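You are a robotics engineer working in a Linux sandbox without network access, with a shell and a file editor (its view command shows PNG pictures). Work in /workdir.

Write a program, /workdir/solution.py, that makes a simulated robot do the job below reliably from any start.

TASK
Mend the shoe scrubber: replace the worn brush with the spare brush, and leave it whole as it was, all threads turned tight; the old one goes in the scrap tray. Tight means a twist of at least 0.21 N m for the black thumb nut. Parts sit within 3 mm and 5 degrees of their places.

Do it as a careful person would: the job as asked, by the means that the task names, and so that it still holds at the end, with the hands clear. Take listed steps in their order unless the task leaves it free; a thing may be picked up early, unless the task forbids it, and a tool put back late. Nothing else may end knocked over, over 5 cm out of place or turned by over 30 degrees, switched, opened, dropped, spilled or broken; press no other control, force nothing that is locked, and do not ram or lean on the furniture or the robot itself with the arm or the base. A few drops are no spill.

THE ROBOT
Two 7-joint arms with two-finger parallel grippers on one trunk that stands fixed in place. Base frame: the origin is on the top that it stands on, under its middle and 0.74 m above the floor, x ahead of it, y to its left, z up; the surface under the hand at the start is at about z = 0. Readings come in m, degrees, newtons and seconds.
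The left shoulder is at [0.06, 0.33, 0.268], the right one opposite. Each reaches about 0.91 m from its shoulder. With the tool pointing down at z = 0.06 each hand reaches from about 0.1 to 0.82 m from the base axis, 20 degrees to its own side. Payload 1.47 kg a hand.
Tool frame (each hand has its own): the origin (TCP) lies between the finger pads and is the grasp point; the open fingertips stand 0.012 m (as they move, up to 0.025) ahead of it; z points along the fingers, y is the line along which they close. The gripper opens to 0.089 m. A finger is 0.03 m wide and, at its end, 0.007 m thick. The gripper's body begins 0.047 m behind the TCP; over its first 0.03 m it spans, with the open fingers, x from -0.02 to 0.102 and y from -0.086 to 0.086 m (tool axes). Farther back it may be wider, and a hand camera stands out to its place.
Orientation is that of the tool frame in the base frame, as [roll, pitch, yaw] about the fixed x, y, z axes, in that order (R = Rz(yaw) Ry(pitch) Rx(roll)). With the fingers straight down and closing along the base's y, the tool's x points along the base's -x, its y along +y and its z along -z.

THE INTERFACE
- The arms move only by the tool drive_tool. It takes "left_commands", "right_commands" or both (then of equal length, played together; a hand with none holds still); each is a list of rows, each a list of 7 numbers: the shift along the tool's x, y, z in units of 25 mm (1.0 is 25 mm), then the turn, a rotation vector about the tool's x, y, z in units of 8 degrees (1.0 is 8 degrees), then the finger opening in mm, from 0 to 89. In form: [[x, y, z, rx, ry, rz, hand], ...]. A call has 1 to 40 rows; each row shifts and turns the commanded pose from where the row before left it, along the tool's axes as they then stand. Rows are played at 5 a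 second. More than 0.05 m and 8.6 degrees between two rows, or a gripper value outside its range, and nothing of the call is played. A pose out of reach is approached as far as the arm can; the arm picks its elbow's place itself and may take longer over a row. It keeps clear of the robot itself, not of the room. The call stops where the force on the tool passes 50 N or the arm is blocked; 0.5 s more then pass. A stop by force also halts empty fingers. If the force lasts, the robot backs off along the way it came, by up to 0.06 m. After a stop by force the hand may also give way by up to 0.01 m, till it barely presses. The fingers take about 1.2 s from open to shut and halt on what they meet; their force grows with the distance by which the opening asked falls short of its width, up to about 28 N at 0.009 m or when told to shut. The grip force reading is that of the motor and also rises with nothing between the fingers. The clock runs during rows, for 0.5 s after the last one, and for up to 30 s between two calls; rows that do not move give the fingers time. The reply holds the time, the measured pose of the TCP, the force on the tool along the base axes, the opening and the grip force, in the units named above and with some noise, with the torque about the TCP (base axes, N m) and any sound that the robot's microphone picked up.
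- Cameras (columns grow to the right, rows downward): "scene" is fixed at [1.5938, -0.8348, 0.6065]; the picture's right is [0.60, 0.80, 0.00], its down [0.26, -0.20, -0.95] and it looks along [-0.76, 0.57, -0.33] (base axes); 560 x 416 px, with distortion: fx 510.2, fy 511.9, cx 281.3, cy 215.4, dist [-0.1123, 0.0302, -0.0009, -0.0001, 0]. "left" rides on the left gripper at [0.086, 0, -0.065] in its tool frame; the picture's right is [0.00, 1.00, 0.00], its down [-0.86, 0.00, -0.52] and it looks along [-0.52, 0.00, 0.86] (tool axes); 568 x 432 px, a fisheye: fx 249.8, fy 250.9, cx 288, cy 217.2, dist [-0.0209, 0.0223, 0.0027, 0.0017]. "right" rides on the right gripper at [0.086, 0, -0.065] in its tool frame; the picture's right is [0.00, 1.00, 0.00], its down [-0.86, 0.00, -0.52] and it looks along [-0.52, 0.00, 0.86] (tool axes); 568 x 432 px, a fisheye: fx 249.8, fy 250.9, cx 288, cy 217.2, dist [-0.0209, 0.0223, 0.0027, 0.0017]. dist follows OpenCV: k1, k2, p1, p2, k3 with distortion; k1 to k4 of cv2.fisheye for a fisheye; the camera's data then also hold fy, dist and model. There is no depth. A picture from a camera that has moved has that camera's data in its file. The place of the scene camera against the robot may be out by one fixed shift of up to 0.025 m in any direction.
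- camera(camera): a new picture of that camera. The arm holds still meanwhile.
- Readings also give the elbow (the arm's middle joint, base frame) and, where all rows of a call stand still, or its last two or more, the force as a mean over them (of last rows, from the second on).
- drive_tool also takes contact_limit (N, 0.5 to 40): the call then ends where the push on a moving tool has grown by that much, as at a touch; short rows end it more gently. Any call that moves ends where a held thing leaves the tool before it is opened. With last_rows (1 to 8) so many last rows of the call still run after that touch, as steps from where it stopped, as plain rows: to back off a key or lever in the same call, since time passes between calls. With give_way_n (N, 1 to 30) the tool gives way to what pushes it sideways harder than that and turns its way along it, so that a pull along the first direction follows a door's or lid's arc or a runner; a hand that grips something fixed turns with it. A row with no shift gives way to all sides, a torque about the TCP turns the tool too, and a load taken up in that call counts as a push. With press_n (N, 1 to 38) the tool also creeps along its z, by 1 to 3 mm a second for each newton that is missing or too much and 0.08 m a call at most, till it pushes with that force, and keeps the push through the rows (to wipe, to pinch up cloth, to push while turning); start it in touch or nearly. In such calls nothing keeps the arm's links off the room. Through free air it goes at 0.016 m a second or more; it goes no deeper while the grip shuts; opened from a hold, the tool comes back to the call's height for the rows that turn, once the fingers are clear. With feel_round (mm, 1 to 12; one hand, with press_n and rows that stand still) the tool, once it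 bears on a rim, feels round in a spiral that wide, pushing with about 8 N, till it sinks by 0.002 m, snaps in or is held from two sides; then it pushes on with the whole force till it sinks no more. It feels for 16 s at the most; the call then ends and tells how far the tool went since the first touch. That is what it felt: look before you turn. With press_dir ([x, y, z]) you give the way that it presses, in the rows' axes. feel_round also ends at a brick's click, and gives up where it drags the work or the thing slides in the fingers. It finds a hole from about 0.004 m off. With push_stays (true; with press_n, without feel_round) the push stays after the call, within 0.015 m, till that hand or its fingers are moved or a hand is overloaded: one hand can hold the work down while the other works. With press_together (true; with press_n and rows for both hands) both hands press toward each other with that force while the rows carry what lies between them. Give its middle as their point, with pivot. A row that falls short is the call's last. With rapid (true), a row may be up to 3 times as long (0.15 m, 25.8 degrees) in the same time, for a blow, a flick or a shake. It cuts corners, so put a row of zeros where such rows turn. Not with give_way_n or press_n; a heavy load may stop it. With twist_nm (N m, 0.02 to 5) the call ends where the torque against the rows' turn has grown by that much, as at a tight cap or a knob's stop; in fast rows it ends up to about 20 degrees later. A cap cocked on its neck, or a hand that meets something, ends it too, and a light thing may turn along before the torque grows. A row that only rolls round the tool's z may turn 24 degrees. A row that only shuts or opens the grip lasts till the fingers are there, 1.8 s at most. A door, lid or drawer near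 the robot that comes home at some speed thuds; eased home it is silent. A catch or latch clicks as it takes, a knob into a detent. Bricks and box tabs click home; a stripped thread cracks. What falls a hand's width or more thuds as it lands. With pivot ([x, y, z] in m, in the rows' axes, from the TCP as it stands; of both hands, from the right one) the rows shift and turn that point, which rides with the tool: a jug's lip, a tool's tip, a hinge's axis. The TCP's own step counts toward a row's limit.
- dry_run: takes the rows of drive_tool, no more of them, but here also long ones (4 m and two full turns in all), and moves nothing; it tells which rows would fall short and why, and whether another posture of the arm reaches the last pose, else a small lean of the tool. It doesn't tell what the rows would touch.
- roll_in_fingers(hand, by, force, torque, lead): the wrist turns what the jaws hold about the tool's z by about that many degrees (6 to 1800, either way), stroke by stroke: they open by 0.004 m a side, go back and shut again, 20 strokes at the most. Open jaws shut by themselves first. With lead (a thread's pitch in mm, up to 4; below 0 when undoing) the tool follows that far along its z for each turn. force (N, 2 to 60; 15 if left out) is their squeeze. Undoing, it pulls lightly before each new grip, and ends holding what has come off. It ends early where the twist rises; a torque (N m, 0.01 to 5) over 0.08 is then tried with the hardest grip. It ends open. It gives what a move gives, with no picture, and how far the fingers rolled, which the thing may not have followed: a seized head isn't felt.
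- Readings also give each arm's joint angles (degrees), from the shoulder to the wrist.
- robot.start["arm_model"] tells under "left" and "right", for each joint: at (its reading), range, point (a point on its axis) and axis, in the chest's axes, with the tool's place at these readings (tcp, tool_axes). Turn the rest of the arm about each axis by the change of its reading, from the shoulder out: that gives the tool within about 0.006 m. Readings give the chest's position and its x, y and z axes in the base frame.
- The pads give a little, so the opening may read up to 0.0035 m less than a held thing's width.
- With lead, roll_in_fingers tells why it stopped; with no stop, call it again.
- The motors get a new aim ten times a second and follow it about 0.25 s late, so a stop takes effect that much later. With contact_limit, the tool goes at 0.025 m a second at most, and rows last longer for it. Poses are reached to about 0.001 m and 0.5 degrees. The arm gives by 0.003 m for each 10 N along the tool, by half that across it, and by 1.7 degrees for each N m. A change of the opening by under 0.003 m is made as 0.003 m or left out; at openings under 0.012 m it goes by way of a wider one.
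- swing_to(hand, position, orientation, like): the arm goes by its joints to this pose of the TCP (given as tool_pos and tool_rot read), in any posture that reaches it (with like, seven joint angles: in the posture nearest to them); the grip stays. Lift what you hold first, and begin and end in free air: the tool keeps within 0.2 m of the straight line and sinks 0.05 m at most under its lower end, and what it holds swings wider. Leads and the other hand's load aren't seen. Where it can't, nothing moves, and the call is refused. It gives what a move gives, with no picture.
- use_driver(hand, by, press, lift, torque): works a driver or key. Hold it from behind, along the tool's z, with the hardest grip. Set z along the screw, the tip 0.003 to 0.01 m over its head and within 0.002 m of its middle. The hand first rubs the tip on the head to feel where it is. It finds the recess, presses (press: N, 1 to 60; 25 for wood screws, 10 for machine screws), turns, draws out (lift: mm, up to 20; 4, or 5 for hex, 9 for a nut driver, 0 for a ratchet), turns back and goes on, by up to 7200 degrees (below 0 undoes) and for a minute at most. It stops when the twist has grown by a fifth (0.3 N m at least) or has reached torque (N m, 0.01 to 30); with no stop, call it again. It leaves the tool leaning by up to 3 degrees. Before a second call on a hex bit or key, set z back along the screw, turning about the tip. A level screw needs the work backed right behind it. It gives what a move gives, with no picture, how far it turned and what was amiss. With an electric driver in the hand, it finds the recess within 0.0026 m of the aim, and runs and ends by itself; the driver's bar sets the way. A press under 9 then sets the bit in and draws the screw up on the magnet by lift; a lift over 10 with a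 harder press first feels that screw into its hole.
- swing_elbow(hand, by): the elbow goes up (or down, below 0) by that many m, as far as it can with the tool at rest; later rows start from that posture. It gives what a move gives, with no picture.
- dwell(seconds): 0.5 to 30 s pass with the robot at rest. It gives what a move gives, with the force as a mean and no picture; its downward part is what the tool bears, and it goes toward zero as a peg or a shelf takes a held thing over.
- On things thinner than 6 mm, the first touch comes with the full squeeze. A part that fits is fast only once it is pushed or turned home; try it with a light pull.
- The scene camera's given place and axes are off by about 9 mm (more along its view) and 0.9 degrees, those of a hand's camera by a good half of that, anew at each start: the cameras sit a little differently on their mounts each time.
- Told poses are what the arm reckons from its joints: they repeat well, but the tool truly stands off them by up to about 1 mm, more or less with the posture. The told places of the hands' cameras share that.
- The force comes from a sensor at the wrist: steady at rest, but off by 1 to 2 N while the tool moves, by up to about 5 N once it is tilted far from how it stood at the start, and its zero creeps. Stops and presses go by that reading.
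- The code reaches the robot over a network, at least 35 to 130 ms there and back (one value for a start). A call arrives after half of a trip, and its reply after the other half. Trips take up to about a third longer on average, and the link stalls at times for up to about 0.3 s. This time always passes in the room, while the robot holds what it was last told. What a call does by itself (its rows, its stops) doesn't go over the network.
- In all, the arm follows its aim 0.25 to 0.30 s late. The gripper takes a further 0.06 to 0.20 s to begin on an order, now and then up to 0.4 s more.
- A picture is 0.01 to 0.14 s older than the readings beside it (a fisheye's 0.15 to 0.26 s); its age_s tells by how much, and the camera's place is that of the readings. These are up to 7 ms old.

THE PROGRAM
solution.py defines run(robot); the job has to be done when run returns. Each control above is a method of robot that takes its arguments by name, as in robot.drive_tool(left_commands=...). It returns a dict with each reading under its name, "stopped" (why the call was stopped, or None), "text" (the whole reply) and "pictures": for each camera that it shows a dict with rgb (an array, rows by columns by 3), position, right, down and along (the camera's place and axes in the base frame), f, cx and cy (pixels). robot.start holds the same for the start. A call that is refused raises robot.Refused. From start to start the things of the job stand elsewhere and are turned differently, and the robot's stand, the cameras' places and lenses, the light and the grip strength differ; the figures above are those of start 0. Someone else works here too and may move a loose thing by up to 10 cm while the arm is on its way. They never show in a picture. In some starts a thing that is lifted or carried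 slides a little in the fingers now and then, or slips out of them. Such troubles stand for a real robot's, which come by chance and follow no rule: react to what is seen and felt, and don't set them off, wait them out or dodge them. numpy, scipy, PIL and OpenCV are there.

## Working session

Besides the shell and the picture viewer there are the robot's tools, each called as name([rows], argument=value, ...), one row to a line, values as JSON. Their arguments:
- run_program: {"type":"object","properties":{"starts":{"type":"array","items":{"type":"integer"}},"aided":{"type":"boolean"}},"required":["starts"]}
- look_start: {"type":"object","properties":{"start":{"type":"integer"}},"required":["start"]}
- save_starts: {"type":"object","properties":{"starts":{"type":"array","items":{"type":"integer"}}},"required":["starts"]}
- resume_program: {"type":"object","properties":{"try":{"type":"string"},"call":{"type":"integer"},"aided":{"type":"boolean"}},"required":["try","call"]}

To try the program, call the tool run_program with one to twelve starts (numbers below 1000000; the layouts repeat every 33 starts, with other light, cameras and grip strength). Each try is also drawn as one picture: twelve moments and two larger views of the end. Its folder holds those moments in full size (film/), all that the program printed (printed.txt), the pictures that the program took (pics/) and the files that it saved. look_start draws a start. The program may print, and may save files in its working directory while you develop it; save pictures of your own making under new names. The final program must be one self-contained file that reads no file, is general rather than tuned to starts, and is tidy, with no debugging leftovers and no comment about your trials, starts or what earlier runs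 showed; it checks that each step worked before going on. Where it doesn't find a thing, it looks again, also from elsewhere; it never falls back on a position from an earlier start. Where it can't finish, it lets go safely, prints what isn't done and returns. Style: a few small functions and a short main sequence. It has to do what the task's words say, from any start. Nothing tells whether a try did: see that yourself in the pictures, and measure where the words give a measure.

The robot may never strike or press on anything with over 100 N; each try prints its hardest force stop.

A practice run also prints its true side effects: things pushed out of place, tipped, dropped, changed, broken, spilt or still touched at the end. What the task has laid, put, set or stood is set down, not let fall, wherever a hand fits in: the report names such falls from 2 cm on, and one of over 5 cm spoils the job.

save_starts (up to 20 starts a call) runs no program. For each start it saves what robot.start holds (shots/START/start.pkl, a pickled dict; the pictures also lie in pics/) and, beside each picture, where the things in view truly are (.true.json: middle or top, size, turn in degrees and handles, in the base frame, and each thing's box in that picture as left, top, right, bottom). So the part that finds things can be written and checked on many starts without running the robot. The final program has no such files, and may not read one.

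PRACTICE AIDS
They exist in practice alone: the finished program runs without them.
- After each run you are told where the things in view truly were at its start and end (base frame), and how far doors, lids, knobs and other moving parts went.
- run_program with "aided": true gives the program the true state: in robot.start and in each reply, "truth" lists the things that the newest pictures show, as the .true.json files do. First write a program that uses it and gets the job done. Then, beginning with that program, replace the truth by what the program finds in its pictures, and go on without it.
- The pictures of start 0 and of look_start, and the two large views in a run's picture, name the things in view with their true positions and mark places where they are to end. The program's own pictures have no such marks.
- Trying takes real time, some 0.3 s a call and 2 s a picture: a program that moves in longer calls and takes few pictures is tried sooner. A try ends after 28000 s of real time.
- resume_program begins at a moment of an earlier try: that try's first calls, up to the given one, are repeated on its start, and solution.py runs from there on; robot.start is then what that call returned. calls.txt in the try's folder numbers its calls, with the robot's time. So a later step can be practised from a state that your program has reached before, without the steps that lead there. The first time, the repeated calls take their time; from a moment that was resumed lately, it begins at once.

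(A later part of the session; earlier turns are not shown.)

```bash
cd /workdir/src; cat a_head.py b_vision.py
```

```text
"""Mend the shoe scrubber: take it apart, swap the worn brush for the spare one, and screw it together again.

Things are found by matching their shapes to the hand cameras' pictures. Lengths are in metres, angles in degrees.
"""
from collections import namedtuple

import cv2
import numpy as np
from numpy.linalg import inv, norm
from scipy import ndimage
from scipy.spatial.transform import Rotation

HOVER = 0.19        # height of the grasp point at which a hand and its load pass over the scrubber
HIGH = 0.36         # height at which they pass over the leaflet too
LEAD = 0.00125      # rise of the thumb nuts' thread in one turn
TIGHT = 0.33        # N m, comfortably over the 0.21 asked for
ROLL = 23.5         # turn of the wrist in one row of a stroke
STIFFNESS = 6000     # N for each metre that the tool is pushed aside
STILL = np.zeros(6)  # a row that does not move the tool
TRIES = 5


class Trouble(Exception):
    """The job cannot be finished."""


class Mishap(Trouble):
    """A step went wrong in a way that another try may put right."""


# ---------------------------------------------------------------- poses

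def frame(x=0.0, y=0.0, z=0.0, yaw=0.0, pitch=0.0, roll=0.0):
    pose = np.eye(4)
    pose[:3, :3] = Rotation.from_euler('xyz', [roll, pitch, yaw], degrees=True).as_matrix()
    pose[:3, 3] = x, y, z
    return pose


def downward(x, y, z, facing, lean=0.0):
    """A tool pose with the fingers down and the camera looking towards `facing`."""
    return frame(x, y, z, facing, 180 + lean)


def nudge(vector):
    pose = frame(*vector[:3])
    pose[:3, :3] = Rotation.from_rotvec(vector[3:]).as_matrix()
    return pose


def change(pose, goal):
    """The shift and the rotation vector that lead from a pose to a goal, in the pose's own axes."""
    step = inv(pose) @ goal
    return np.r_[step[:3, 3], Rotation.from_matrix(step[:3, :3]).as_rotvec()]


def raised(pose, by):
    return frame(z=by) @ pose


def at_height(pose, z):
    return raised(pose, z - pose[2, 3])


def moved(pose, points):
    return points @ pose[:3, :3].T + pose[:3, 3]


def heading(pose):
    return np.degrees(np.arctan2(-pose[0, 1], pose[1, 1]))


def apart(a, b):
    return norm(a[:2, 3] - b[:2, 3])


def wrap(angle):
    return (angle + 180) % 360 - 180


# ---------------------------------------------------------------- shapes

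Solid = namedtuple('Solid', 'colour low high corner hole')


def box(colour, x, y, z, corner=0.002, hole=False):
    """An upright box with rounded corners. Its colour is None if its outline is of no use, 'any' if it has none."""
    x, y = (np.sort(side) if np.ndim(side) else (-side, side) for side in (x, y))
    return Solid(colour, np.array([x[0], y[0], z[0]]), np.array([x[1], y[1], z[1]]), corner, hole)


def disc(colour, x, y, radius, z, hole=False):
    return box(colour, (x - radius, x + radius), (y - radius, y + radius), z, radius, hole)


def placed(solids, pose):
    ends = [np.sort(moved(pose, np.array([solid.low, solid.high])), axis=0) for solid in solids]
    return [solid._replace(low=low, high=high) for solid, (low, high) in zip(solids, ends)]


def lattice(low, high, counts):
    axes = [np.linspace(a, b, n) for a, b, n in zip(low, high, counts)]
    return np.stack(np.meshgrid(*axes, indexing='ij'), -1).reshape(-1, len(axes))


def distance(points, solids):
    """How far each point (in space, or in plan) is from the nearest of the solids."""
    axes = points.shape[-1]
    low, high = np.array([[solid.low[:axes], solid.high[:axes]] for solid in solids]).swapaxes(0, 1)
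    corner = np.array([solid.corner for solid in solids])
    beyond = np.maximum(low - points[..., None, :], points[..., None, :] - high)
    sideways = norm((beyond[..., :2] + corner[:, None]).clip(0), axis=-1) - corner
    return np.hypot(sideways.clip(0), beyond[..., 2:].clip(0).sum(-1)).min(-1)


def hidden(points, eye, solids):
    """Which points have one of the solids between them and the eye."""
    ray = eye - points + 1e-9
    covered = np.zeros(len(points), bool)
    for solid in solids:
        if not solid.hole:
            a, b = (solid.low - points) / ray, (solid.high - points) / ray
            covered |= np.minimum(a, b).max(1).clip(0) < np.maximum(a, b).min(1).clip(None, 1)
    return covered


def outline(solid, step):
    """Points round a solid as seen from above, and the directions that lead out of it there."""
    middle, core = (solid.low + solid.high)[:2] / 2, (solid.high - solid.low)[:2] / 2 - solid.corner
    points, normals = [], []
    if solid.corner > 0.003:
        count = 4 * max(3, round(2.4 * solid.corner / step))
        for angle in (np.arange(count) + 0.5) * 2 * np.pi / count:
            normals.append(np.array([np.cos(angle), np.sin(angle)]))
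            points.append(np.sign(normals[-1]) * core)
    for normal in np.array([[1.0, 0], [-1, 0], [0, 1], [0, -1]]):
        along = np.abs(normal[::-1]) * core
        count = int(2 * norm(along) / step)
        for share in (np.arange(count) + 0.5) / max(count, 1):
            normals.append(normal)
            points.append(normal * core + (2 * share - 1) * along)
    normals = np.reshape(normals, (-1, 2))
    return middle + np.reshape(points, (-1, 2)) + normals * solid.corner, normals


def sole_brush(bristles):
    return [box('wood', 0.088, 0.0182, (0, 0.0115), 0.005), box(bristles, 0.063, 0.0153, (0.014, 0.0254)),
            *(disc('any', x, 0, 0.0038, (0, 0.0115), hole=True) for x in (-0.077, 0.077))]


def fingers(width):
    """The gripper as its own camera sees it."""
    tip = np.interp(width, [0.02, 0.045, 0.06, 0.075, 0.089], [0.025, 0.0233, 0.021, 0.017, 0.0123])
    jaw = width / 2
    spans = [((jaw - 0.002, jaw + 0.012), (-0.045, 0.002)), ((jaw, jaw + 0.028), (-0.06, -0.018)),
             ((0.02, jaw + 0.04), (-0.1, -0.045))]
    return [box(None, (-0.04, 0.043), 0.06, (-0.1, -0.045)),
            *(box(None, 0.018, side * np.array(y), tip + np.array(z)) for y, z in spans for side in (1, -1))]


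BASE = [box('green', 0.13, 0.108, (0, 0.0044), 0.012),
        *(box(None, (0.094 * side, 0.122 * side), 0.095, (0.007, 0.021)) for side in (1, -1)),
        *(disc(None, 0.108 * side, 0, 0.004, (0.021, 0.096)) for side in (1, -1)),
        *placed(sole_brush('yellow'), frame(0, 0.074, 0.007)), *placed(sole_brush('yellow'), frame(0, -0.074, 0.007))]
SIDE_BRUSH = [box('wood', (-0.0321, -0.0182), 0.092, (0.003, 0.0575)), box('any', (-0.048, 0.0138), 0.095, (0, 0.0028)),
              box('moss', (-0.052, -0.0321), 0.085, (0.014, 0.055)), disc(None, 0, 0, 0.008, (0.003, 0.062)),
              *(disc('any', 0, y, 0.0043, (0, 0.0028), hole=True) for y in (-0.0702, 0.0702))]
NUT = [disc('black', 0, 0, 0.0159, (0.0066, 0.0192)), disc(None, 0, 0, 0.008, (0, 0.0066))]
TRAY = [box('red', 0.118, 0.058, (0, 0.034), 0.01)]
LEAFLET = [box(None, 0.21, (-0.097 + 0.466 * z, 0.097), (z, z + 0.045)) for z in np.arange(0, 0.26, 0.045)]
STAND = [box(None, (-0.1, 0.055), 0.045, (0, 0.12)), box(None, (-0.1, 0.01), 0.025, (0.12, 1)),
         *(disc(None, 0.06, y, 0.06, (0, 0.33)) for y in (-0.33, 0.33))]
HAND_BALLS = np.array([[0, 0, -0.11, 0.055], [0, 0, -0.2, 0.06], [0.085, 0, -0.075, 0.028], [0.05, 0, -0.1, 0.035],
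                       *([0, side * y, z, 0.018] for y, z in ((0.03, 0.003), (0.045, -0.025), (0.06, -0.055))
                         for side in (1, -1))])
STUD_TOP = 0.096
NUT_SEAT = 0.083
THREAD_TOP = 0.091      # height of a nut's foot where it begins to take the thread


def colour_marks(solids):
    """Points that show each solid's colour from above (weight over 0) and points beside it that do not."""
    marks = []
    colours = {solid.colour for solid in solids} - {None, 'any'}
    for colour in sorted(colours):
        own = [solid for solid in solids if solid.colour == colour]
        on, beside = [], []
        for solid in own:
            counts = np.clip((solid.high - solid.low)[:2] / 0.01, 2, 12).astype(int)
            edge, normals = outline(solid, 0.025)
            inset = 0.004 + solid.corner / 4
            for group, flat in ((on, lattice(solid.low[:2] + inset, solid.high[:2] - inset, counts)),
                                (beside, edge + 0.009 * normals)):
                points = np.c_[flat, np.full(len(flat), solid.high[2] + 1e-4)]
                group.extend(points[~hidden(points, np.array([0, 0, 9.0]), solids)])
        for group, sign in ((on, 1), (beside, -1)):
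            marks += [(point, colour, sign / len(group) / len(colours)) for point in group]
    return marks


def leaflet_marks():
    """The pictures printed on the leaflet's leaning face, and the white paper round each of them."""
    pictures = [*((u, 0.192, 0.042, 0.036) for u in (-0.137, -0.04, 0.058, 0.155)),
                (-0.148, 0.053, 0.045, 0.04), (-0.035, 0.07, 0.055, 0.055), (0.128, 0.07, 0.068, 0.072)]
    marks = []
    for u, v, wide, tall in pictures:
        face = frame(0, -0.097, 0, roll=65) @ frame(u, v)
        corner = np.array([wide, tall, 0])
        for reach, sign in ((0.25, -1), (1, 1)):
            points = moved(face, lattice(-reach * corner, reach * corner, (2, 2, 1)))
            marks += [(point, 'pale', sign / 4 / len(pictures)) for point in points]
    return marks


class Thing:
    def __init__(self, name, solids, turns=(0, 180)):
        self.name, self.own_solids, self.turns = name, solids, turns    # it looks the same after each of the turns
        self.pose = None
        self.level = True       # known to stand flat
        self.parts = []

    @property
    def solids(self):
        return self.own_solids + [s for part in self.parts for s in placed(part.own_solids, part.seat)]


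class Part(Thing):
    """A loose part: where it sits on the scrubber, how it can be gripped, and how wide it is there."""

    def __init__(self, name, solids, turns, seat, grasps, width):
        super().__init__(name, solids, turns)
        self.seat, self.grasps, self.width = seat, grasps, width
        self.threaded = solids is NUT


def make_nut(yaw):
    turns = range(0, 360, 30)
    return Part('thumb nut', NUT, turns, frame(yaw=yaw) @ frame(0.108, 0, NUT_SEAT),
                [downward(0, 0, 0.028, turn) for turn in turns], 0.031)


def make_side_brush(yaw):
    return Part('side brush', SIDE_BRUSH, (0,), frame(yaw=yaw) @ frame(0.108, 0, 0.021),
                [downward(-0.022, 0, 0.054, turn) for turn in (90, -90)], 0.061)


def make_sole_brush(name, bristles):
    """It is gripped near its middle, or by one end with the hand leaning, which reaches farther."""
    grasps = [frame(yaw=turn) @ downward(along, 0, 0.027, 0, lean)
              for along, lean in ((0.015, 0), (0.06, 35)) for turn in (0, 180)]
    return Part(name, sole_brush(bristles), (0, 180), frame(0, 0, 0.007), grasps, 0.036)


# ---------------------------------------------------------------- seeing

def ramp(values, zero, one):
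    return np.clip((values - zero) / (one - zero), 0, 1)


def sample(image, pixels):
    """The image's values at a 2-D array of pixel positions."""
    return cv2.remap(image, pixels.astype(np.float32), None, cv2.INTER_LINEAR)


def table_white(picture):
    """The logarithm of the table's colour, as that camera shows it."""
    levels = np.log(picture['rgb'][:330].reshape(-1, 3) + 6.0)
    tint = levels - levels[:, 1:2]
    grey = (norm(tint, axis=1) < 0.2) & (levels[:, 1] > 4.4)
    grey &= norm(tint - np.median(tint[grey], axis=0), axis=1) < 0.06
    return np.median(levels[grey], axis=0).astype(np.float32)


def sort_colours(rgb, white):
    """How surely each pixel has each of the colours that matter here."""
    levels = np.log(cv2.GaussianBlur(rgb, (0, 0), 0.6) + 6) - white
    light = levels[..., 1]
    warm, blue = levels[..., 0] - light, levels[..., 2] - light
    tint = np.hypot(warm, blue)
    green = ramp(warm, -0.06, -0.2)
    return dict(green=green, moss=green, red=ramp(warm, 0.45, 0.7),
                wood=ramp(warm, 0.06, 0.14) * ramp(warm, 0.6, 0.45) * ramp(blue, -0.1, -0.2) * ramp(blue, -0.95, -0.7),
                yellow=ramp(-blue - 1.5 * warm, 0.05, 0.2) * ramp(warm, 0, 0.08) * ramp(light, -0.1, -0.4),
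                black=ramp(light, -0.25, -0.9) * ramp(tint, 0.25, 0.15),
                brown=ramp(light, -0.7, -1.2) * ramp(warm, -0.08, 0) * ramp(tint, 0.6, 0.4),
                pale=ramp(tint, 0.17, 0.1) * ramp(light, -0.85, -0.6))


class View:
    """One picture of a hand camera."""

    def __init__(self, hand, picture):
        self.hand, self.picture, self.tool = hand, picture, hand.pose
        self.told = frame(*picture['position'])
        self.told[:3, :3] = Rotation.from_matrix(np.c_[picture['right'], picture['down'], picture['along']]).as_matrix()
        self.rgb = cv2.GaussianBlur(picture['rgb'].astype(np.float32), (0, 0), 0.6)
        self.colours = sort_colours(self.rgb, hand.white)
        self.past_fingers = np.zeros(self.rgb.shape[:2], np.float32)
        cv2.circle(self.past_fingers, (round(picture['cx']), round(picture['cy'])), 268, 1, -1)
        self.past_fingers[:4], self.past_fingers[-4:] = 0, 0
        self.blank(self.past_fingers, fingers(hand.width), self.tool, 0)
        self.past_load = self.past_fingers.copy()
        if hand.load:
            self.blank(self.past_load, hand.load.solids, self.tool @ hand.held, 0.004)

    @property
    def camera(self):
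        return self.told @ self.hand.mount

    def pixels(self, points, pose=np.eye(4), camera=None):
        x, y, z = np.moveaxis(moved(inv(self.camera if camera is None else camera) @ pose, points), -1, 0)
        radius = np.hypot(x, y) + 1e-12
        angle = np.arctan2(radius, z)
        scale = angle * np.polyval([*self.picture['dist'][::-1], 1], np.minimum(angle, 1.6) ** 2) / radius
        return np.stack([self.picture['f'] * scale * x + self.picture['cx'],
                         self.picture['fy'] * scale * y + self.picture['cy']], -1)

    def blank(self, mask, solids, pose, margin):
        for solid in solids:
            corners = self.pixels(lattice(solid.low - margin, solid.high + margin, (5, 5, 5)), pose)
            cv2.fillConvexPoly(mask, cv2.convexHull(corners.round().astype(np.int32)), 0)


def colour_map(views, colour, points):
    """How surely a 2-D array of points has a colour, near and steep views counting most; and which are seen at all."""
    total, weights = 0, 1e-9
    for view in views:
        pixels, ray = view.pixels(points), view.camera[:3, 3] - points
        weight = sample(view.past_load, pixels) * ray[..., 2].clip(0) ** 2 / norm(ray, axis=-1) ** 4
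        total, weights = total + weight * sample(view.colours[colour], pixels), weights + weight
    return (total / weights).astype(np.float32), weights > 1e-3


def floor_grid(middle, radius, cell):
    count = 2 * round(radius / cell) + 1
    corner = np.array([count // 2 * cell, count // 2 * cell, 0])
    return lattice(np.r_[middle, 0] - corner, np.r_[middle, 0] + corner, (count, count, 1)).reshape(count, count, 3)


def search(views, marks, turns, near, radius, cell=0.005):
    """Upright poses round a given one at which the marks suit the pictures, best first, with scores up to 1."""
    pad = int(max(norm(point[:2]) for point, _, _ in marks) / cell) + 1
    grid = floor_grid(near[:2, 3], radius + pad * cell, cell)
    size = len(grid) - 2 * pad
    layers = {}
    for point, colour, _ in marks:
        key = colour, round(point[2], 2)
        if key not in layers:
            shown, seen = colour_map(views, colour, grid + [0, 0, point[2]])
            layers[key] = np.where(seen, shown, np.float32(0.3))
    yaws = heading(near) + (np.arange(-180, 180, 4 * len(turns)) / len(turns) if len(turns) <= 2 else np.zeros(1))
    scores = np.zeros((len(yaws), size, size), np.float32)
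    for score, yaw in zip(scores, yaws):
        shifts = np.round(moved(frame(yaw=yaw), np.array([mark[0] for mark in marks])) / cell).astype(int) + pad
        for (point, colour, weight), (i, j, _) in zip(marks, shifts):
            score += weight * layers[colour, round(point[2], 2)][i:i + size, j:j + size]
    best = scores.max(0)
    peaks = np.argwhere((best == ndimage.maximum_filter(best, 9)) & (best > 0.15))
    found = [(best[i, j], frame(*grid[i + pad, j + pad], yaws[scores[:, i, j].argmax()])) for i, j in peaks]
    return sorted(found, key=lambda candidate: -candidate[0])


def silhouette(solids, eye):
    """The solids' edges that the eye can see: points, outward directions and the colours inside them."""
    edges = []
    for solid in solids:
        if solid.colour not in (None, 'moss'):
            flat, normals = outline(solid, 0.004)
            near_side = (((eye[:2] - flat) * normals).sum(1) > 0) & (not solid.hole)
            points = np.c_[flat, np.where(near_side, solid.low[2], solid.high[2])]
            normals = np.c_[normals, np.zeros(len(flat))] * (-1 if solid.hole else 1)
            seen = ~hidden(points + 0.001 * normals + [0, 0, 0.0005], eye, [s for s in solids if s is not solid])
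            edges.append((points[seen], normals[seen], np.full(seen.sum(), solid.colour)))
    return [np.concatenate(column) for column in zip(*edges)]


Edges = namedtuple('Edges', 'view points normals across pixels found')


def find_edges(view, solids, pose, reach, in_hand):
    """Look up to about `reach` pixels across each expected edge for a real one with the right colour inside it."""
    points, normals, colours = silhouette(solids, (inv(pose) @ view.camera)[:3, 3])
    pixels = view.pixels(points, pose)
    shown = sample(view.past_fingers if in_hand else view.past_load, pixels[None])[0] > 0.99
    points, normals, colours, pixels = points[shown], normals[shown], colours[shown], pixels[shown]
    if not shown.any():
        return Edges(view, points, normals, pixels, pixels, np.zeros(0, bool))
    along = view.pixels(points + 1e-4 * np.cross(normals, [0, 0, 1]), pose) - pixels
    along /= norm(along, axis=1, keepdims=True)
    across = along[:, ::-1] * [1, -1]
    across *= np.sign(((view.pixels(points + 1e-4 * normals, pose) - pixels) * across).sum(1, keepdims=True))
    steps = np.arange(-reach - 3, reach + 3.01, 0.5)
    lines = pixels[:, None] + across[:, None] * steps[:, None]
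    profile = sum(sample(view.rgb, lines + k * along[:, None]) for k in (-1, 0, 1)) / 3
    slope = norm(profile[:, 2:] - profile[:, :-2], axis=2)[:, 5:-5]
    share = np.tile(-steps / 10, (len(lines), 1))
    for colour in set(colours) - {'any'}:
        share[colours == colour] = sample(view.colours[colour], lines[colours == colour])
    contrast = np.maximum(share[:, :-12], share[:, 3:-9]) - np.minimum(share[:, 12:], share[:, 9:-3])
    steps = steps[6:-6]
    score = slope.clip(0, 40) * contrast.clip(0, 1) * np.exp(-0.5 * (steps / reach) ** 2)
    score = score[:, 1:-1] * (slope[:, 1:-1] >= slope[:, :-2]) * (slope[:, 1:-1] > slope[:, 2:])
    best = score.argmax(1) + 1
    before, peak, after = (slope[np.arange(len(best)), best + k] for k in (-1, 0, 1))
    offset = steps[best] + 0.25 * (before - after) / np.minimum(before - 2 * peak + after, -1e-6)
    return Edges(view, points, normals, across, pixels + across * offset.clip(-reach, reach)[:, None], score.max(1) > 4)


FLAT = (0.03, 0.03, 0, 0, 0, 0.3)           # how far a fit may shift (m) and turn (radians) a thing along each axis
ROUND = (0.03, 0.03, 0, 0, 0, 0)
ASKEW = (0.03, 0.03, 0.02, 0.1, 0.2, 0.3)
SLIDE = (0.01, 0.001, 0.005, 0, 0.1, 0.02)   # the same for a load, in the axes of the tool
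CAMERA_PLAY = (0.004, 0.004, 0.008, 0.008, 0.008, 0.008)
ROUGH, FINE = (14, 10, 7, 5, 3, 2, 2), (5, 3, 2, 2)


def fit(views, solids, guess, play, reaches=ROUGH, in_hand=False, calibrate=False):
    """The pose near the guess that lays the solids' edges on the pictures', and the share of them that it explains.

    A load moves about the grasp point. With `calibrate`, the place of the camera on its hand is corrected too.
    """
    hand = views[0].hand
    mount = hand.mount
    play = np.r_[play, np.multiply(CAMERA_PLAY, calibrate)]
    free = np.diag(play)[:, play > 0]
    shift = np.zeros(free.shape[1])
    pivot = views[0].tool if in_hand else guess

    def posed(trial):
        return pivot @ nudge((free @ trial)[:6]) @ inv(pivot) @ guess

    def misses(trial, edges):
        pose, camera = posed(trial), mount @ nudge((free @ trial)[6:])
        return np.concatenate([((e.view.pixels(e.points, pose, e.view.told @ camera) - e.pixels) * e.across).sum(1)
                               for e in edges])

    for reach in reaches:
        edges = [find_edges(view, solids, posed(shift), reach, in_hand) for view in views]
        found = np.concatenate([e.found for e in edges])
        if found.sum() < 6:
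            return guess, 0.0
        miss = misses(shift, edges)
        slopes = np.array([(misses(shift + 1e-4 * axis, edges) - miss) / 1e-4 for axis in np.eye(len(shift))]).T
        step = np.zeros(len(shift))
        for _ in range(6):
            weighted = slopes.T * found / (1 + ((miss + slopes @ step) / (0.25 * reach)) ** 2)
            step = -np.linalg.solve(weighted @ slopes + reach * np.eye(len(shift)), weighted @ miss + reach * shift)
        shift = shift + step
        hand.mount = mount @ nudge((free @ shift)[6:])
    explained = found & (np.abs(miss + slopes @ step) < 1.2)
    lengthwise = np.abs(np.concatenate([e.normals for e in edges])[:, 0]) > 0.7
    shares = [explained[group].mean() for group in (lengthwise, ~lengthwise) if group.sum() >= 6]
    return posed(shift), min(shares, default=0.0)
```

```bash
cd /workdir/src; cat c_hand.py z_debug.py mk.sh; cat ../lg
```

```text
# ---------------------------------------------------------------- moving

class Hand:
    """One arm with its gripper, its camera and what it holds."""

    def __init__(self, robot, name, side):
        self.robot, self.name, self.side = robot, name, side
        self.readings = robot.start
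        self.shoulder = np.array([0.06, 0.33 * side, 0.268])
        self.home = downward(0.145, 0.65 * side, HIGH, 180 + 75 * side)
        self.mount, self.calibrated = np.eye(4), False
        self.white = table_white(robot.start['pictures'][name])
        self.opening = self.width
        self.load = self.held = None    # the part in the fingers, and its pose in the tool's frame

    def reading(self, name):
        return self.readings[f'{self.name}_{name}']

    @property
    def pose(self):
        return frame(*self.reading('tool_pos'), *self.reading('tool_rot')[::-1])

    @property
    def width(self):
        return self.reading('gripper_width')

    def bearing(self, pose):
        x, y = pose[:2, 3] - self.shoulder[:2]
        return np.degrees(np.arctan2(y, x))

    def wind(self, pose):
        """How far the wrist is turned from the middle of its range at this pose."""
        return wrap(heading(pose) - self.bearing(pose) - 180)

    def wound(self, point, wind, lean=0.0):
        return downward(*point, self.bearing(frame(*point)) + 180 + wind, lean)

    def strain(self, pose):
        """How awkward a pose is for the arm, with the way down to it; infinite if out of reach."""
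        outward = pose[:3, 3] - self.shoulder
        radius = norm(outward[:2])
        crank = np.cross(np.cross(pose[:3, 2], outward * [1, 1, 0]), pose[:3, 2])
        wrist = outward - 0.25 * pose[:3, 2] - 0.076 * crank / norm(crank)
        stretch = max(norm(wrist), norm(wrist + [0, 0, max(HOVER - pose[2, 3], 0)]))
        from_other_arm = norm(pose[:2, 3] - self.shoulder[:2] * [1, -1])
        if stretch > 0.628 or radius < 0.16 or from_other_arm < 0.25 or abs(self.wind(pose)) > 160:
            return np.inf
        return (((radius - 0.42) / 0.2) ** 2 + (max(0.42 - from_other_arm, 0) / 0.08) ** 2
                + (self.wind(pose) / 120) ** 2 + 20 * (1 + pose[2, 2]))

    def vantage(self, place, height):
        """The point over a place, or as near to that as may be, where the wrist can turn freely."""
        points = np.linspace([*place[:2, 3], height], [0.45, 0.25 * self.side, height], 30)
        return next(point for point in points if self.strain(self.wound(point, 0)) < 1.5)

    def look(self):
        return View(self, self.robot.camera(camera=self.name)['pictures'][self.name])

    def drive(self, steps, **limits):
        """Play steps given in the tool's axes. Tells whether they were cut short; notices a load that is lost."""
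        rows = [[*map(float, np.r_[step[:3] / 0.025, np.degrees(step[3:]) / 8]), 1000 * self.opening] for step in steps]
        for first in range(0, len(rows), 40):
            self.readings = self.robot.drive_tool(**{f'{self.name}_commands': rows[first:first + 40]}, **limits)
            if self.readings['stopped']:
                break
        if self.load and self.width < self.load.width - 0.007:
            part, self.load = self.load, None
            part.pose, part.level = frame(*(self.pose @ self.held)[:2, 3], 0, heading(self.pose @ self.held)), False
            raise Mishap(f'the {part.name} slipped out of the fingers')
        return bool(self.readings['stopped'])

    def follow(self, poses, **limits):
        steps = [change(a, b) for a, b in zip([self.pose, *poses], poses)]
        return self.drive(steps + [STILL], **limits)

    def move(self, goal, speed=0.1, **limits):
        """Go straight to a pose near by."""
        start, whole = self.pose, change(self.pose, goal)
        count = int(max(norm(whole[:3]) / (speed / 5), np.degrees(norm(whole[3:])) / 8)) + 1
        return self.follow([start @ nudge(whole * (k + 1) / count) for k in range(count)], **limits)

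    def creep(self, goal, force=6, speed=0.025):
        """Go slowly to a pose near by. Tells whether something was touched on the way."""
        return self.move(goal, speed, contact_limit=force)

    def path(self, goal):
        """Poses on the way to a far goal that keep off the shoulder and turn the wrist within its range."""
        start = self.pose
        joint = self.side * self.reading('joint angles')[6]
        spin = self.wind(goal) - joint - wrap(self.wind(start) - joint) + wrap(self.bearing(goal) - self.bearing(start))
        tilt = change(frame(yaw=spin) @ start, goal) * [0, 0, 0, 1, 1, 1]
        ends = np.array([start[:3, 3], goal[:3, 3]]) - self.shoulder
        nearest = min(0.26, *norm(ends[:, :2], axis=1))
        step, turn = (0.035, 8) if self.load else (0.06, 20)
        count = int(max(norm(ends[1] - ends[0]) / step, (abs(spin) + np.degrees(norm(tilt))) / turn)) + 1
        poses = []
        for share in np.arange(1, count + 1) / count:
            point = ends[0] + share * (ends[1] - ends[0])
            point[:2] *= max(1, nearest / norm(point[:2]))
            poses.append(frame(yaw=spin * share) @ start @ nudge(tilt * share))
            poses[-1][:3, 3] = point + self.shoulder
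        return poses

    def rise(self, height=HOVER):
        if self.pose[2, 3] < height - 0.005:
            self.move(at_height(self.pose, height), 0.12)

    def go_home(self):
        """Swing out of the way, which also brings the elbow back over the line from shoulder to hand."""
        self.rise(HIGH)
        self.readings = self.robot.swing_to(hand=self.name, position=list(self.home[:3, 3]),
                                            orientation=[180, 0, wrap(heading(self.home) + 180)],
                                            like=[-75, -28, 0, 122, 0, 87, 0])

    def grip(self, opening):
        self.opening = opening
        self.drive([STILL])

    def let_go(self):
        """Open the fingers round a load that rests on something, and draw the hand up."""
        part, self.load = self.load, None
        part.pose = self.pose @ self.held
        self.grip(part.width + 0.014)
        self.rise()

    def yield_step(self):
        """The step that lets the tool give way to the push of a fixed thing between its jaws."""
        return np.array([0, self.pose[:3, 1] @ self.reading('wrist_force') / STIFFNESS, 0, 0, 0, 0])

    def spin(self, angle, rise, first=STILL, row=ROLL, **limits):
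        """Turn anticlockwise on the spot while rising a little. Tells whether a limit ended the turn."""
        count = int(abs(angle) / row) + 1
        step = -np.array([0, 0, rise, 0, 0, np.radians(angle)]) / count
        return self.drive([first] + [step] * count + [STILL], rapid=row > 8, **limits)

    def twist(self, angle, **options):
        """Turn a gripped nut, following its thread."""
        return self.spin(angle, LEAD * angle / 360, self.yield_step(), **options)


# ======== debug wrapper
import sys, pickle, time, traceback
_run=run; _L=None; _shots=[]; _B=[None]; _truth=[[]]
def _show(T): return '(%.1f %.1f %.1f|%.1f %.1f %.1f)'%(*(T[:3,3]*1000),*Rotation.from_matrix(T[:3,:3]).as_euler('xyz',degrees=True))
def _log(*a): print(*a,file=_L); _L.flush()
def _tr(name):
    key={'thumb nut':'black thumb nut','side brush':'green side brush','scrubber':'shoe scrubber base','xx':'scrap'}.get(name,name)
    return [(t.get('centre'),t.get('yaw'),t.get('tilt')) for t in _truth[0] if t['name']==key]
class _R:
    def __init__(s,r): s.r=r; s.start=r.start; s.Refused=r.Refused; s.n=0; s.t=0
    def camera(s,camera):
        o=s.r.camera(camera=camera); s.n+=1
        if o.get('truth'): _truth[0]=o['truth']
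        h=[h for h in _B[0].hands if h.name==camera][0]
        _shots.append(dict(tag=sys._getframe(2).f_code.co_name,cam=camera,pic=o['pictures'][camera],state={k:v for k,v in {**h.readings,**o}.items() if k!='pictures'},mount=h.mount.copy(),load=h.load and h.load.name,held=h.held))
        _log('  #%d t%.0f look %d %s'%(s.n,s.t,len(_shots)-1,_shots[-1]['tag'])); return o
    def swing_to(s,**k):
        try: o=s.r.swing_to(**k)
        except s.Refused as e: _log('REFUSED',e,k); raise
        s.n+=1; s.t=o['clock']; h=k['hand']
        _log('  #%d t%.0f %s swing'%(s.n,s.t,h[0]),np.round(np.array(o[h+'_tool_pos'])*1000,1).tolist(),o[h+'_tool_rot'],'q',[round(x) for x in o[h+'_joint angles']],o['stopped']); return o
    def drive_tool(s,**k):
        o=s.r.drive_tool(**k); s.n+=1; s.t=o['clock']; h='left' if 'left_commands' in k else 'right'
        f=sys._getframe(2); names=[]
        while f and len(names)<3:
            if f.f_code.co_name not in('follow','move','w','travel'): names.append(f.f_code.co_name)
            f=f.f_back
        note=' | '.join(l for l in o['text'].split('\n') if l and not l.startswith(('left_','right_','chest','clock')) and 'joints allow' not in l and not l.startswith('head pan'))
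        _log('  #%d t%.0f %s %s n%d'%(s.n,s.t,h[0],'<'.join(names),len(k[h+'_commands'])),np.round(np.array(o[h+'_tool_pos'])*1000,1).tolist(),o[h+'_tool_rot'],'F',o[h+'_wrist_force'],'Tz',o[h+'_torque'][2],'w',o[h+'_gripper_width'],'q',[round(x) for x in o[h+'_joint angles']],note[:330])
        return o
def _wrap(owner,name,after=None):
    fn=owner[name] if isinstance(owner,dict) else getattr(owner,name)
    def w(*a,**k):
        if after is None: _log('>>',name,[getattr(x,'name','') for x in a[1:3]])
        try: r=fn(*a,**k)
        except Trouble as e:
            if not getattr(e,'seen',0): _log('!!',name,repr(e)); e.seen=1
            raise
        if after: after(r,*a,**k)
        return r
    if isinstance(owner,dict): owner[name]=w
    else: setattr(owner,name,w)
def run(robot):
    global _L
    _L=open('log.txt','w'); G=globals()
    for n in ('take','park','set_down','scrap','put_on','take_off','unscrew','screw_on','slide_home','withdraw'): _wrap(G,n)
    _wrap(Bench,'__init__',lambda r,b,*a:_B.__setitem__(0,b))
    _wrap(Bench,'survey',lambda r,b:_log('survey',[(t.name,_show(t.pose)) for t in b.things()]))
    _wrap(Bench,'calibrate',lambda r,b,h:_log('mount',h.name,_show(h.mount)))
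    _wrap(G,'fit',lambda r,v,s,g,p,*a,**k:_log('   fit',sys._getframe(2).f_code.co_name,len(v),_show(g),'->',_show(r[0]),'share %.2f'%r[1]))
    _wrap(G,'search',lambda r,*a,**k:_log('   search',[(round(float(s),2),int(p[0,3]*1000),int(p[1,3]*1000),int(heading(p))) for s,p in r[:4]]))
    _wrap(G,'check_load',lambda r,h,v:_log('   held',_show(h.held),_tr(h.load.name)))
    _wrap(Bench,'sight',lambda r,b,v,t,rad:_log('   sight',t.name,r,_tr(t.name)))
    try: _run(_R(robot))
    except Exception: _log(traceback.format_exc()); print(traceback.format_exc()[-600:])
    finally:
        pickle.dump(_shots,open('shots.pkl','wb')); pickle.dump(getattr(_B[0],'bare',None),open('bare.pkl','wb'))
#!/bin/bash
cd /workdir/src
cat a_head.py b_vision.py c_hand.py d_job.py > ../clean.py
if [ "$1" = clean ]; then cp ../clean.py ../solution.py; else cat ../clean.py z_debug.py $1 > ../solution.py; fi
python3 -m py_compile ../solution.py && wc -l ../clean.py
#!/bin/bash
# lg run from-pattern count width
awk -v p="$2" '$0 ~ p {f=1} f' runs/$1/log.txt | head -${3:-40} | sed -e 's/ q \[[^]]*\]//' -e 's/the force on the tool changed by as much as was asked.*/TOUCH/' -e 's/<persist//; s/<run//' | cut -c1-${4:-200}
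```

```bash
cd /workdir/src; cat d_job.py
```

```text
# ---------------------------------------------------------------- the bench

TABLE = frame(0.5, 0.1)
LOOKOUTS = [((0.36, 0.36), (0.36, -0.22)), ((0.3, 0.1), (0.55, -0.2)), ((0.35, 0.6), (0.3, -0.4))]


class Bench:
    """What is where on the table, and how the hands get about over it."""

    def __init__(self, robot):
        self.hands = [Hand(robot, 'left', 1), Hand(robot, 'right', -1)]
        self.nuts = [make_nut(yaw) for yaw in (0, 180)]
        self.side_brushes = [make_side_brush(yaw) for yaw in (0, 180)]
        self.worn, self.spare = make_sole_brush('worn brush', 'brown'), make_sole_brush('spare brush', 'yellow')
        self.spare.level = False
        self.scrubber = Thing('scrubber', BASE)
        self.scrubber.parts = [*self.nuts, *self.side_brushes, self.worn]
        self.tray, self.leaflet = Thing('scrap tray', TRAY), Thing('leaflet', LEAFLET, (0,))
        self.stand = Thing('robot', STAND)
        self.stand.pose = np.eye(4)
        self.grid = floor_grid(TABLE[:2, 3], 0.6, 0.01)
        self.bare = None    # the cells of the grid where the table top is seen

    def things(self, but=()):
        """All that stands on the table by itself."""
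        skipped = [*but, *self.scrubber.parts, *(hand.load for hand in self.hands)]
        return [thing for thing in (self.stand, self.leaflet, self.scrubber, self.tray, self.worn, self.spare,
                                    *self.nuts, *self.side_brushes) if thing.pose is not None and thing not in skipped]

    def holder(self, part):
        return self.scrubber if part in self.scrubber.parts else part

    def pose_of(self, part):
        return self.scrubber.pose @ part.seat if part in self.scrubber.parts else part.pose

    def host(self, part):
        return self.tray if part is self.worn else self.scrubber

    def places(self, part):
        """The poses at which a part may end."""
        if part is self.worn:
            return [self.tray.pose @ frame(x, y, 0.004, turn)
                    for x in (0, -0.018, 0.018) for y in (0, -0.016, 0.016) for turn in part.turns]
        return [self.scrubber.pose @ part.seat @ frame(yaw=turn) for turn in part.turns]

    def hand_with(self, part):
        return next((hand for hand in self.hands if hand.load is part), None)

    def room(self, poses, balls=HAND_BALLS, but=()):
        """The least gap between the hand, at any of the poses, and the things round it."""
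        middles = np.array([moved(pose, balls[:, :3]) for pose in poses])
        return min((distance(moved(inv(thing.pose), middles), thing.solids) - balls[:, 3]).min()
                   for thing in self.things(but))

    def effort(self, hand, pose, but=()):
        """How awkward and how cramped a pose is; infinite if the hand cannot come down to it."""
        strain = hand.strain(pose)
        if strain == np.inf:
            return strain
        room = self.room([pose, at_height(pose, max(HOVER, pose[2, 3]))], but=but)
        return strain + (max(0.03 - room, 0) / 0.012) ** 2 if room > 0 else np.inf

    def travel(self, hand, goal):
        """Fly to a pose in free air, no higher than needed, with the other hand out of the way."""
        for other in self.hands:
            if other is not hand and apart(other.pose, other.home) > 0.02:
                other.go_home()
        if not hand.load and abs(hand.reading('joint angles')[4]) > 65:
            hand.go_home()
        self.fly(hand, goal)

    def fly(self, hand, goal):
        hand.rise()
        balls = HAND_BALLS
        for solid in hand.load.solids if hand.load else ():
            corners = moved(hand.held, lattice(solid.low, solid.high, (2, 2, 2)))
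            balls = np.r_[balls, np.c_[corners, np.zeros(8)]]
        for height in (0, 0.27, HIGH):
            if self.room([at_height(pose, max(pose[2, 3], height)) for pose in hand.path(goal)], balls) > 0.025:
                break
        hand.rise(height)
        hand.follow(hand.path(at_height(goal, max(goal[2, 3], height))), rapid=not hand.load)
        if height > goal[2, 3]:
            hand.move(goal)
        if norm(change(hand.pose, goal)[:3]) > 0.02:
            raise Mishap(f'the {hand.name} hand did not get where it was sent')

    def look_round(self, hand, place, height, lean=0.0):
        """Three views from over a place, each facing another way."""
        views = []
        for wind in np.array([1, 0, -1]) * np.copysign(110, hand.wind(hand.pose)):
            poses = [hand.wound(hand.vantage(place, z), wind, lean) for z in np.arange(height, HIGH + 0.05, 0.04)]
            self.travel(hand, next((pose for pose in poses if self.room([pose]) > 0.02), poses[-1]))
            views.append(hand.look())
        return views

    def vacant(self, thing, pose):
        """Whether a thing could be at a pose without being inside another."""
        middle = moved(pose, (thing.solids[0].low + thing.solids[0].high) / 2)
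        return not isinstance(thing, Part) or all(distance(moved(inv(other.pose), middle), other.solids) > 0.008
                                                  for other in self.things(but=[thing, self.tray]))

    def candidates(self, views, thing, near, radius):
        """Likely poses of a thing, with their scores."""
        found = search(views, colour_marks(thing.solids), thing.turns, near, radius)
        return [(score, pose) for score, pose in found if self.vacant(thing, pose)]

    def survey(self):
        """Find the scrubber, the spare, the tray, the leaflet and the bare table, from more places if need be."""
        views = []
        for hand in self.hands:
            hand.go_home()
        for lookouts in LOOKOUTS:
            for hand, place in zip(self.hands, lookouts):
                views += self.look_round(hand, frame(*place), HIGH + 0.03, lean=-15)
                found = search(views[-3:], leaflet_marks(), self.leaflet.turns, TABLE, 0.6, 0.008)
                if self.leaflet.pose is None and found and found[0][0] > 0.68:
                    self.leaflet.pose = found[0][1]
            for thing, least in ((self.scrubber, 0.25), (self.tray, 0.4), (self.spare, 0.4)):
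                found = self.candidates(views, thing, TABLE, 0.6)
                thing.pose = found[0][1] if found and found[0][0] > least else None
            missing = [thing.name for thing in (self.scrubber, self.tray, self.spare) if thing.pose is None]
            if not missing and self.leaflet.pose is not None:
                break
        if missing:
            raise Trouble(f'the {" and the ".join(missing)} cannot be found')
        self.bare = (colour_map(views, 'pale', self.grid)[0] > 0.6) & (self.grid[..., 0] > 0.08)

    def calibrate(self, hand):
        """Learn how the camera sits on the hand from three views of the scrubber."""
        if apart(frame(*hand.vantage(self.scrubber.pose, HOVER)), self.scrubber.pose) < 0.11:
            views = self.look_round(hand, self.scrubber.pose, HOVER)
            found = self.candidates(views, self.scrubber, self.scrubber.pose, 0.13)
            if found:
                self.scrubber.pose = found[0][1]
            pose, share = fit(views, self.scrubber.solids, self.scrubber.pose, FLAT, calibrate=True)
            if share < 0.5:
                hand.mount = np.eye(4)
                raise Mishap('the views of the scrubber do not agree')
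            self.scrubber.pose, hand.calibrated = pose, True

    def sight(self, views, thing, radius):
        """Find a thing afresh in the views. Tells whether it is there."""
        for _, guess in self.candidates(views, thing, thing.pose, radius)[:3]:
            if thing.level:
                fits = [fit(views, thing.solids, at_height(guess, thing.pose[2, 3]), FLAT if len(thing.turns) <= 2 else ROUND)]
            else:
                fits = [fit(views, thing.solids, guess @ frame(z=0.008, pitch=pitch), ASKEW) for pitch in (0, -10, 10)]
            pose, share = max(fits, key=lambda result: result[1])
            if share > 0.4:
                thing.pose = pose
                return True
        return False

    def locate(self, hand, thing):
        """Measure where a thing is from over it; if it is gone, look for it from higher up."""
        if self.sight([hand.look()] if thing.level else self.look_round(hand, thing.pose, HOVER), thing, 0.12):
            return
        found = self.candidates(self.look_round(hand, thing.pose, HIGH), thing, thing.pose, 0.3)
        if found:
            thing.pose = found[0][1]
        raise Mishap(f'the {thing.name} is not to be seen where it was')

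    def confirm(self, view, thing):
        """Refine a thing's pose from close by."""
        pose, share = fit([view], thing.solids, thing.pose, FLAT if len(thing.turns) <= 2 else ROUND, FINE)
        if share < 0.3:
            raise Mishap(f'the {thing.name} has been moved')
        thing.pose = pose

    def parking_places(self, hand):
        """Poses on clear table for the hand's load, with room for the fingers, the nearest and roomiest first."""
        clear = self.bare.copy()
        for thing in self.things():
            clear &= distance(moved(inv(thing.pose), self.grid)[..., :2], thing.solids) > 0
        room = ndimage.distance_transform_edt(np.pad(clear, 1))[1:-1, 1:-1] * 0.01
        jaws = moved(inv(hand.held), np.array([[0, side * (hand.load.width / 2 + 0.02), 0] for side in (1, -1)]))
        footprint = np.concatenate([jaws, *(lattice(s.low, s.high, (4, 4, 1)) for s in hand.load.solids[:3])])
        reach = norm(self.grid[..., :2] - hand.shoulder[:2], axis=-1)
        way = norm(self.grid[..., :2] - hand.pose[:2, 3], axis=-1)
        places = []
        for yaw in range(0, 360, 15):
            shifts = np.round(moved(frame(yaw=yaw), footprint)[:, :2] / 0.01).astype(int)
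            least = np.min([np.roll(room, -shift, (0, 1)) for shift in np.unique(shifts, axis=0)], axis=0)
            cost = way / 0.1 + (0.05 - least).clip(0) / 0.01 + ((reach - 0.42) / 0.2) ** 2
            cost[(least < 0.02) | (reach < 0.24) | (reach > 0.64)] = np.inf
            for i, j in np.argwhere((cost == ndimage.minimum_filter(cost, 5)) & (cost < np.inf)):
                pose = frame(*self.grid[i, j], yaw)
                places.append((cost[i, j] + self.effort(hand, pose @ inv(hand.held)), pose))
        return [pose for cost, pose in sorted(places, key=lambda place: place[0]) if cost < np.inf]

    def best_place(self, hand, part, grasp):
        """The effort of putting a part into the handiest of its places with this grasp, and that place's number."""
        return min((self.effort(hand, place @ grasp, but=[part, self.host(part)]) + 0.02 * number, number)
                   for number, place in enumerate(self.places(part)))

    def best_grasp(self, part, pose):
        """The hand and grasp that take a part at a pose most easily, and whether they also reach its place."""
        options = []
        for hand in self.hands:
            for grasp in part.grasps if hand.calibrated else ():
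                taking = self.effort(hand, pose @ grasp, but=[self.holder(part)])
                if taking < np.inf and (grasp[2, 2] < -0.99 or part is self.worn is self.holder(part)):
                    leaving = self.best_place(hand, part, grasp)[0]
                    options.append((taking + min(leaving, 99), hand, grasp, leaving < np.inf))
        return min(options, key=lambda option: option[0])[1:] if options else (None, None, False)


# ---------------------------------------------------------------- the steps of the job

def check_load(hand, view):
    """Measure how the load sits in the fingers."""
    pose, share = fit([view], hand.load.solids, view.tool @ hand.held, SLIDE, in_hand=True)
    if share > 0.3:
        hand.held = inv(view.tool) @ pose


def take(bench, part):
    """Grip a part in a way that suits its place, free it and lift it. Returns the hand that has it."""
    holder = bench.holder(part)
    hand, grasp, _ = bench.best_grasp(part, bench.pose_of(part))
    if hand is None:
        raise Trouble(f'no hand can get at the {part.name}')
    hand.opening = part.width + 0.019
    planned = bench.pose_of(part) @ grasp
    bench.travel(hand, at_height(planned, HOVER))
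    bench.locate(hand, holder)
    goal = bench.pose_of(part) @ grasp
    if apart(goal, planned) > 0.04 or bench.effort(hand, goal, but=[holder]) == np.inf:
        raise Mishap(f'the {part.name} has been moved')
    bench.travel(hand, at_height(goal, HOVER))
    if hand.creep(raised(goal, 0.045)):
        raise Mishap(f'something is in the way over the {part.name}')
    bench.confirm(hand.look(), holder)
    goal = bench.pose_of(part) @ grasp
    hand.move(raised(goal, 0.045))
    if hand.creep(goal, 5):
        if hand.pose[2, 3] > goal[2, 3] + 0.008:
            raise Mishap(f'the fingers do not get round the {part.name}')
        hand.move(raised(hand.pose, 0.002))
    hand.grip(part.width - 0.012)
    if abs(hand.width - part.width) > 0.004:
        hand.grip(part.width + 0.019)
        raise Mishap(f'the fingers missed the {part.name}')
    held = frame(z=hand.pose[2, 3] - goal[2, 3]) @ inv(grasp)
    if part.threaded and holder is not part:
        unscrew(bench, hand, part)
    hand.load, hand.held = part, held
    if holder is not part:
        bench.scrubber.parts.remove(part)
    if hand.creep(raised(hand.pose, 0.02 if holder is part else max(STUD_TOP - part.seat[2, 3], 0.02)), 15):
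        raise Mishap(f'the {part.name} does not come away')
    hand.rise()
    return hand


def set_down(bench, hand, pose):
    """Lower the load till it stands at a pose, and let go of it."""
    part = hand.load
    bench.travel(hand, at_height(pose @ inv(hand.held), HOVER))
    check_load(hand, hand.look())
    goal = pose @ inv(hand.held)
    hand.move(at_height(goal, HOVER))
    touched = hand.creep(raised(goal, 0.008), 5) or hand.creep(raised(goal, -0.008), 4, speed=0.008)
    if not touched or abs(hand.pose[2, 3] - goal[2, 3]) > 0.007:
        bench.bare &= norm(bench.grid - pose[:3, 3], axis=-1) > 0.05
        raise Mishap(f'the {part.name} found no footing')
    hand.let_go()
    part.pose, part.level = pose, True


def park(bench, hand):
    """Stand the load on clear table, where it can be taken again and brought to its place."""
    part = hand.load
    for pose in bench.parking_places(hand)[:60]:
        if bench.best_grasp(part, pose)[2]:
            set_down(bench, hand, pose)
            return bench.locate(hand, part)
    raise Trouble(f'there is no room to put the {part.name} down')


def bring(bench, part):
    """Carry a part to over its place, changing the grip on the way if need be. Returns the hand and the place's number."""
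    for _ in range(TRIES):
        hand = bench.hand_with(part) or take(bench, part)
        effort, choice = bench.best_place(hand, part, inv(hand.held))
        if effort == np.inf:
            park(bench, hand)
            continue
        planned = at_height(bench.places(part)[choice] @ inv(hand.held), HOVER)
        aside = 0.12 if bench.host(part) is bench.tray else 0       # the load would hide the tray
        bench.travel(hand, min((planned @ frame(y=y) for y in (aside, -aside)), key=lambda pose: bench.effort(hand, pose)))
        bench.locate(hand, bench.host(part))
        goal = bench.places(part)[choice] @ inv(hand.held)
        if apart(goal, planned) < 0.02 and abs(wrap(heading(goal) - heading(planned))) < 10:
            return hand, choice
    raise Trouble(f'the {part.name} cannot be brought to its place')


def stroke_range(bench, hand):
    """The wrist's turns between which the hand can swing round a nut without meeting anything."""
    ends = []
    for way in (-1, 1):
        wind = np.clip(hand.wind(hand.pose), -141, 141)
        while abs(wind) < 141 or wind * way < 0:
            further = np.clip(wind + 12 * way, -141, 141)
            if bench.room([hand.wound(hand.pose[:3, 3], further)], but=[bench.scrubber]) < 0.012:
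                break
            wind = further
        ends.append(wind)
    return ends


def swing_back(hand, nut, wind):
    """Open the fingers round a nut on its stud and turn the wrist to where the next stroke begins."""
    centring = hand.yield_step()
    hand.grip(nut.width + 0.011)
    hand.spin(wind - hand.wind(hand.pose), nut.seat[2, 3] + 0.028 - hand.pose[2, 3], centring)


def unscrew(bench, hand, nut):
    """Undo a gripped nut, stroke by stroke, till a light pull lifts it off its stud."""
    first, last = stroke_range(bench, hand)
    for _ in range(int(12 * 360 / (last - first + 20))):
        angle = max(last - hand.wind(hand.pose), 0)
        hand.twist(angle)
        nut.seat[2, 3] = min(nut.seat[2, 3] + LEAD * angle / 360, THREAD_TOP)
        if nut.seat[2, 3] == THREAD_TOP and not hand.creep(raised(hand.pose, 0.008), 4, speed=0.005):
            return
        swing_back(hand, nut, first)
        hand.grip(nut.width - 0.012)
    raise Trouble('a thumb nut does not come off')


def tighten(hand, room, slack):
    """Turn a gripped nut on in small steps, by `room` degrees at most. Tells whether it bears the full twist."""
    twists = []
    for _ in range(int(room / 4)):
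        hand.twist(-4, row=8)
        twists.append(hand.reading('torque')[2] - slack)
        if len(twists) >= 3 and np.mean(twists[-3:]) >= TIGHT:
            return True
        if len(twists) >= 12 and np.mean(twists[-8:]) < 0.05:
            break
    return False


def screw_on(bench, hand, nut):
    """Run a nut down its stud, slowly towards the end, and tighten it."""
    last, first = stroke_range(bench, hand)
    for _ in range(int(12 * 360 / (first - last + 20))):
        start = hand.wind(hand.pose)
        met = hand.twist(min(last - start, 0), row=ROLL if nut.seat[2, 3] > NUT_SEAT + 1.2 * LEAD else 8, twist_nm=0.1)
        nut.seat[2, 3] = max(nut.seat[2, 3] + LEAD * (hand.wind(hand.pose) - start) / 360, NUT_SEAT)
        swing_back(hand, nut, first)
        slack = hand.reading('torque')[2]
        hand.grip(nut.width - 0.012)
        if met and tighten(hand, first - last, slack):
            nut.seat[2, 3] = NUT_SEAT
            hand.grip(nut.width + 0.014)
            return hand.rise()
    raise Trouble('a thumb nut does not get tight')


def line_up(bench, hand, choice, height):
    """Hold the load true over its seat, judged by one picture of both. Returns the tool's pose when it is home."""
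    for _ in range(3):
        goal = bench.places(hand.load)[choice] @ inv(hand.held)
        if hand.creep(raised(goal, height)):
            raise Mishap(f'something is in the way of the {hand.load.name}')
        view = hand.look()
        check_load(hand, view)
        bench.confirm(view, bench.scrubber)
        goal = bench.places(hand.load)[choice] @ inv(hand.held)
        if apart(goal, hand.pose) < 0.0007 and norm(change(hand.pose, goal)[3:]) < 0.012:
            break
    return goal


def slide_home(hand, goal):
    """Lower the load on to its pins or stud, feeling for the hole if it lands beside it."""
    for feel in (True, False):
        if not hand.creep(raised(goal, 0.004), 7, speed=0.015):
            hand.creep(raised(goal, -0.004), 7, speed=0.006)
        if hand.pose[2, 3] < goal[2, 3] + 0.0025:
            return
        if feel:
            hand.drive([STILL] * 2, press_n=8, feel_round=4)
            goal = at_height(hand.pose, goal[2, 3])
    raise Mishap(f'the {hand.load.name} does not go home')


def take_off(bench, part):
    park(bench, bench.hand_with(part) or take(bench, part))


def scrap(bench, part):
    hand, choice = bring(bench, part)
    set_down(bench, hand, bench.places(part)[choice])
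    bench.locate(hand, bench.tray)
    bench.locate(hand, part)
    if not in_tray(bench, part):
        raise Mishap(f'the {part.name} is not in the scrap tray')


def in_tray(bench, part):
    ends = moved(inv(bench.tray.pose) @ part.pose, np.array([[-0.08, 0, 0], [0.08, 0, 0]]))
    return distance(ends, TRAY).max() < 0.004


def put_on(bench, part):
    hand, choice = bring(bench, part)
    check_load(hand, hand.look())
    entry = 0.035 if part is bench.spare else STUD_TOP + 0.008 - part.seat[2, 3]
    slide_home(hand, line_up(bench, hand, choice, entry))
    bench.scrubber.parts.append(part)
    if part.threaded:
        hand.load = None
        screw_on(bench, hand, part)
    else:
        hand.let_go()


def persist(step, bench, subject):
    """Do a step of the job, beginning it anew from what is then to be seen whenever it goes wrong."""
    for tries_left in reversed(range(TRIES)):
        try:
            return step(bench, subject)
        except Mishap as mishap:
            if not tries_left:
                raise
            print(f'Trying again: {mishap}.')


def withdraw(bench):
    """Put down whatever is still held, and take the hands away."""
    for hand in bench.hands:
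        try:
            if hand.load:
                hand.rise()
                set_down(bench, hand, (bench.parking_places(hand) or [at_height(hand.pose @ hand.held, 0)])[0])
        except Trouble:
            if hand.load:
                hand.let_go()
        hand.grip(0.08)
        hand.go_home()


def run(robot):
    bench = Bench(robot)
    steps = [*((take_off, part, f'taking off a {part.name}') for part in bench.nuts + bench.side_brushes),
             (scrap, bench.worn, 'putting the worn brush in the scrap tray'),
             (put_on, bench.spare, 'fitting the spare brush'),
             *((put_on, part, f'putting back a {part.name}') for part in bench.side_brushes + bench.nuts)]
    try:
        bench.survey()
        for hand in reversed(bench.hands):
            persist(Bench.calibrate, bench, hand)
        while steps:
            persist(steps[0][0], bench, steps[0][1])
            steps.pop(0)
        print('The scrubber is mended.')
    except (Trouble, robot.Refused) as trouble:
        print(f'Stopped: {trouble}. Not done: {", ".join(step[2] for step in steps)}.')
    withdraw(bench)
```

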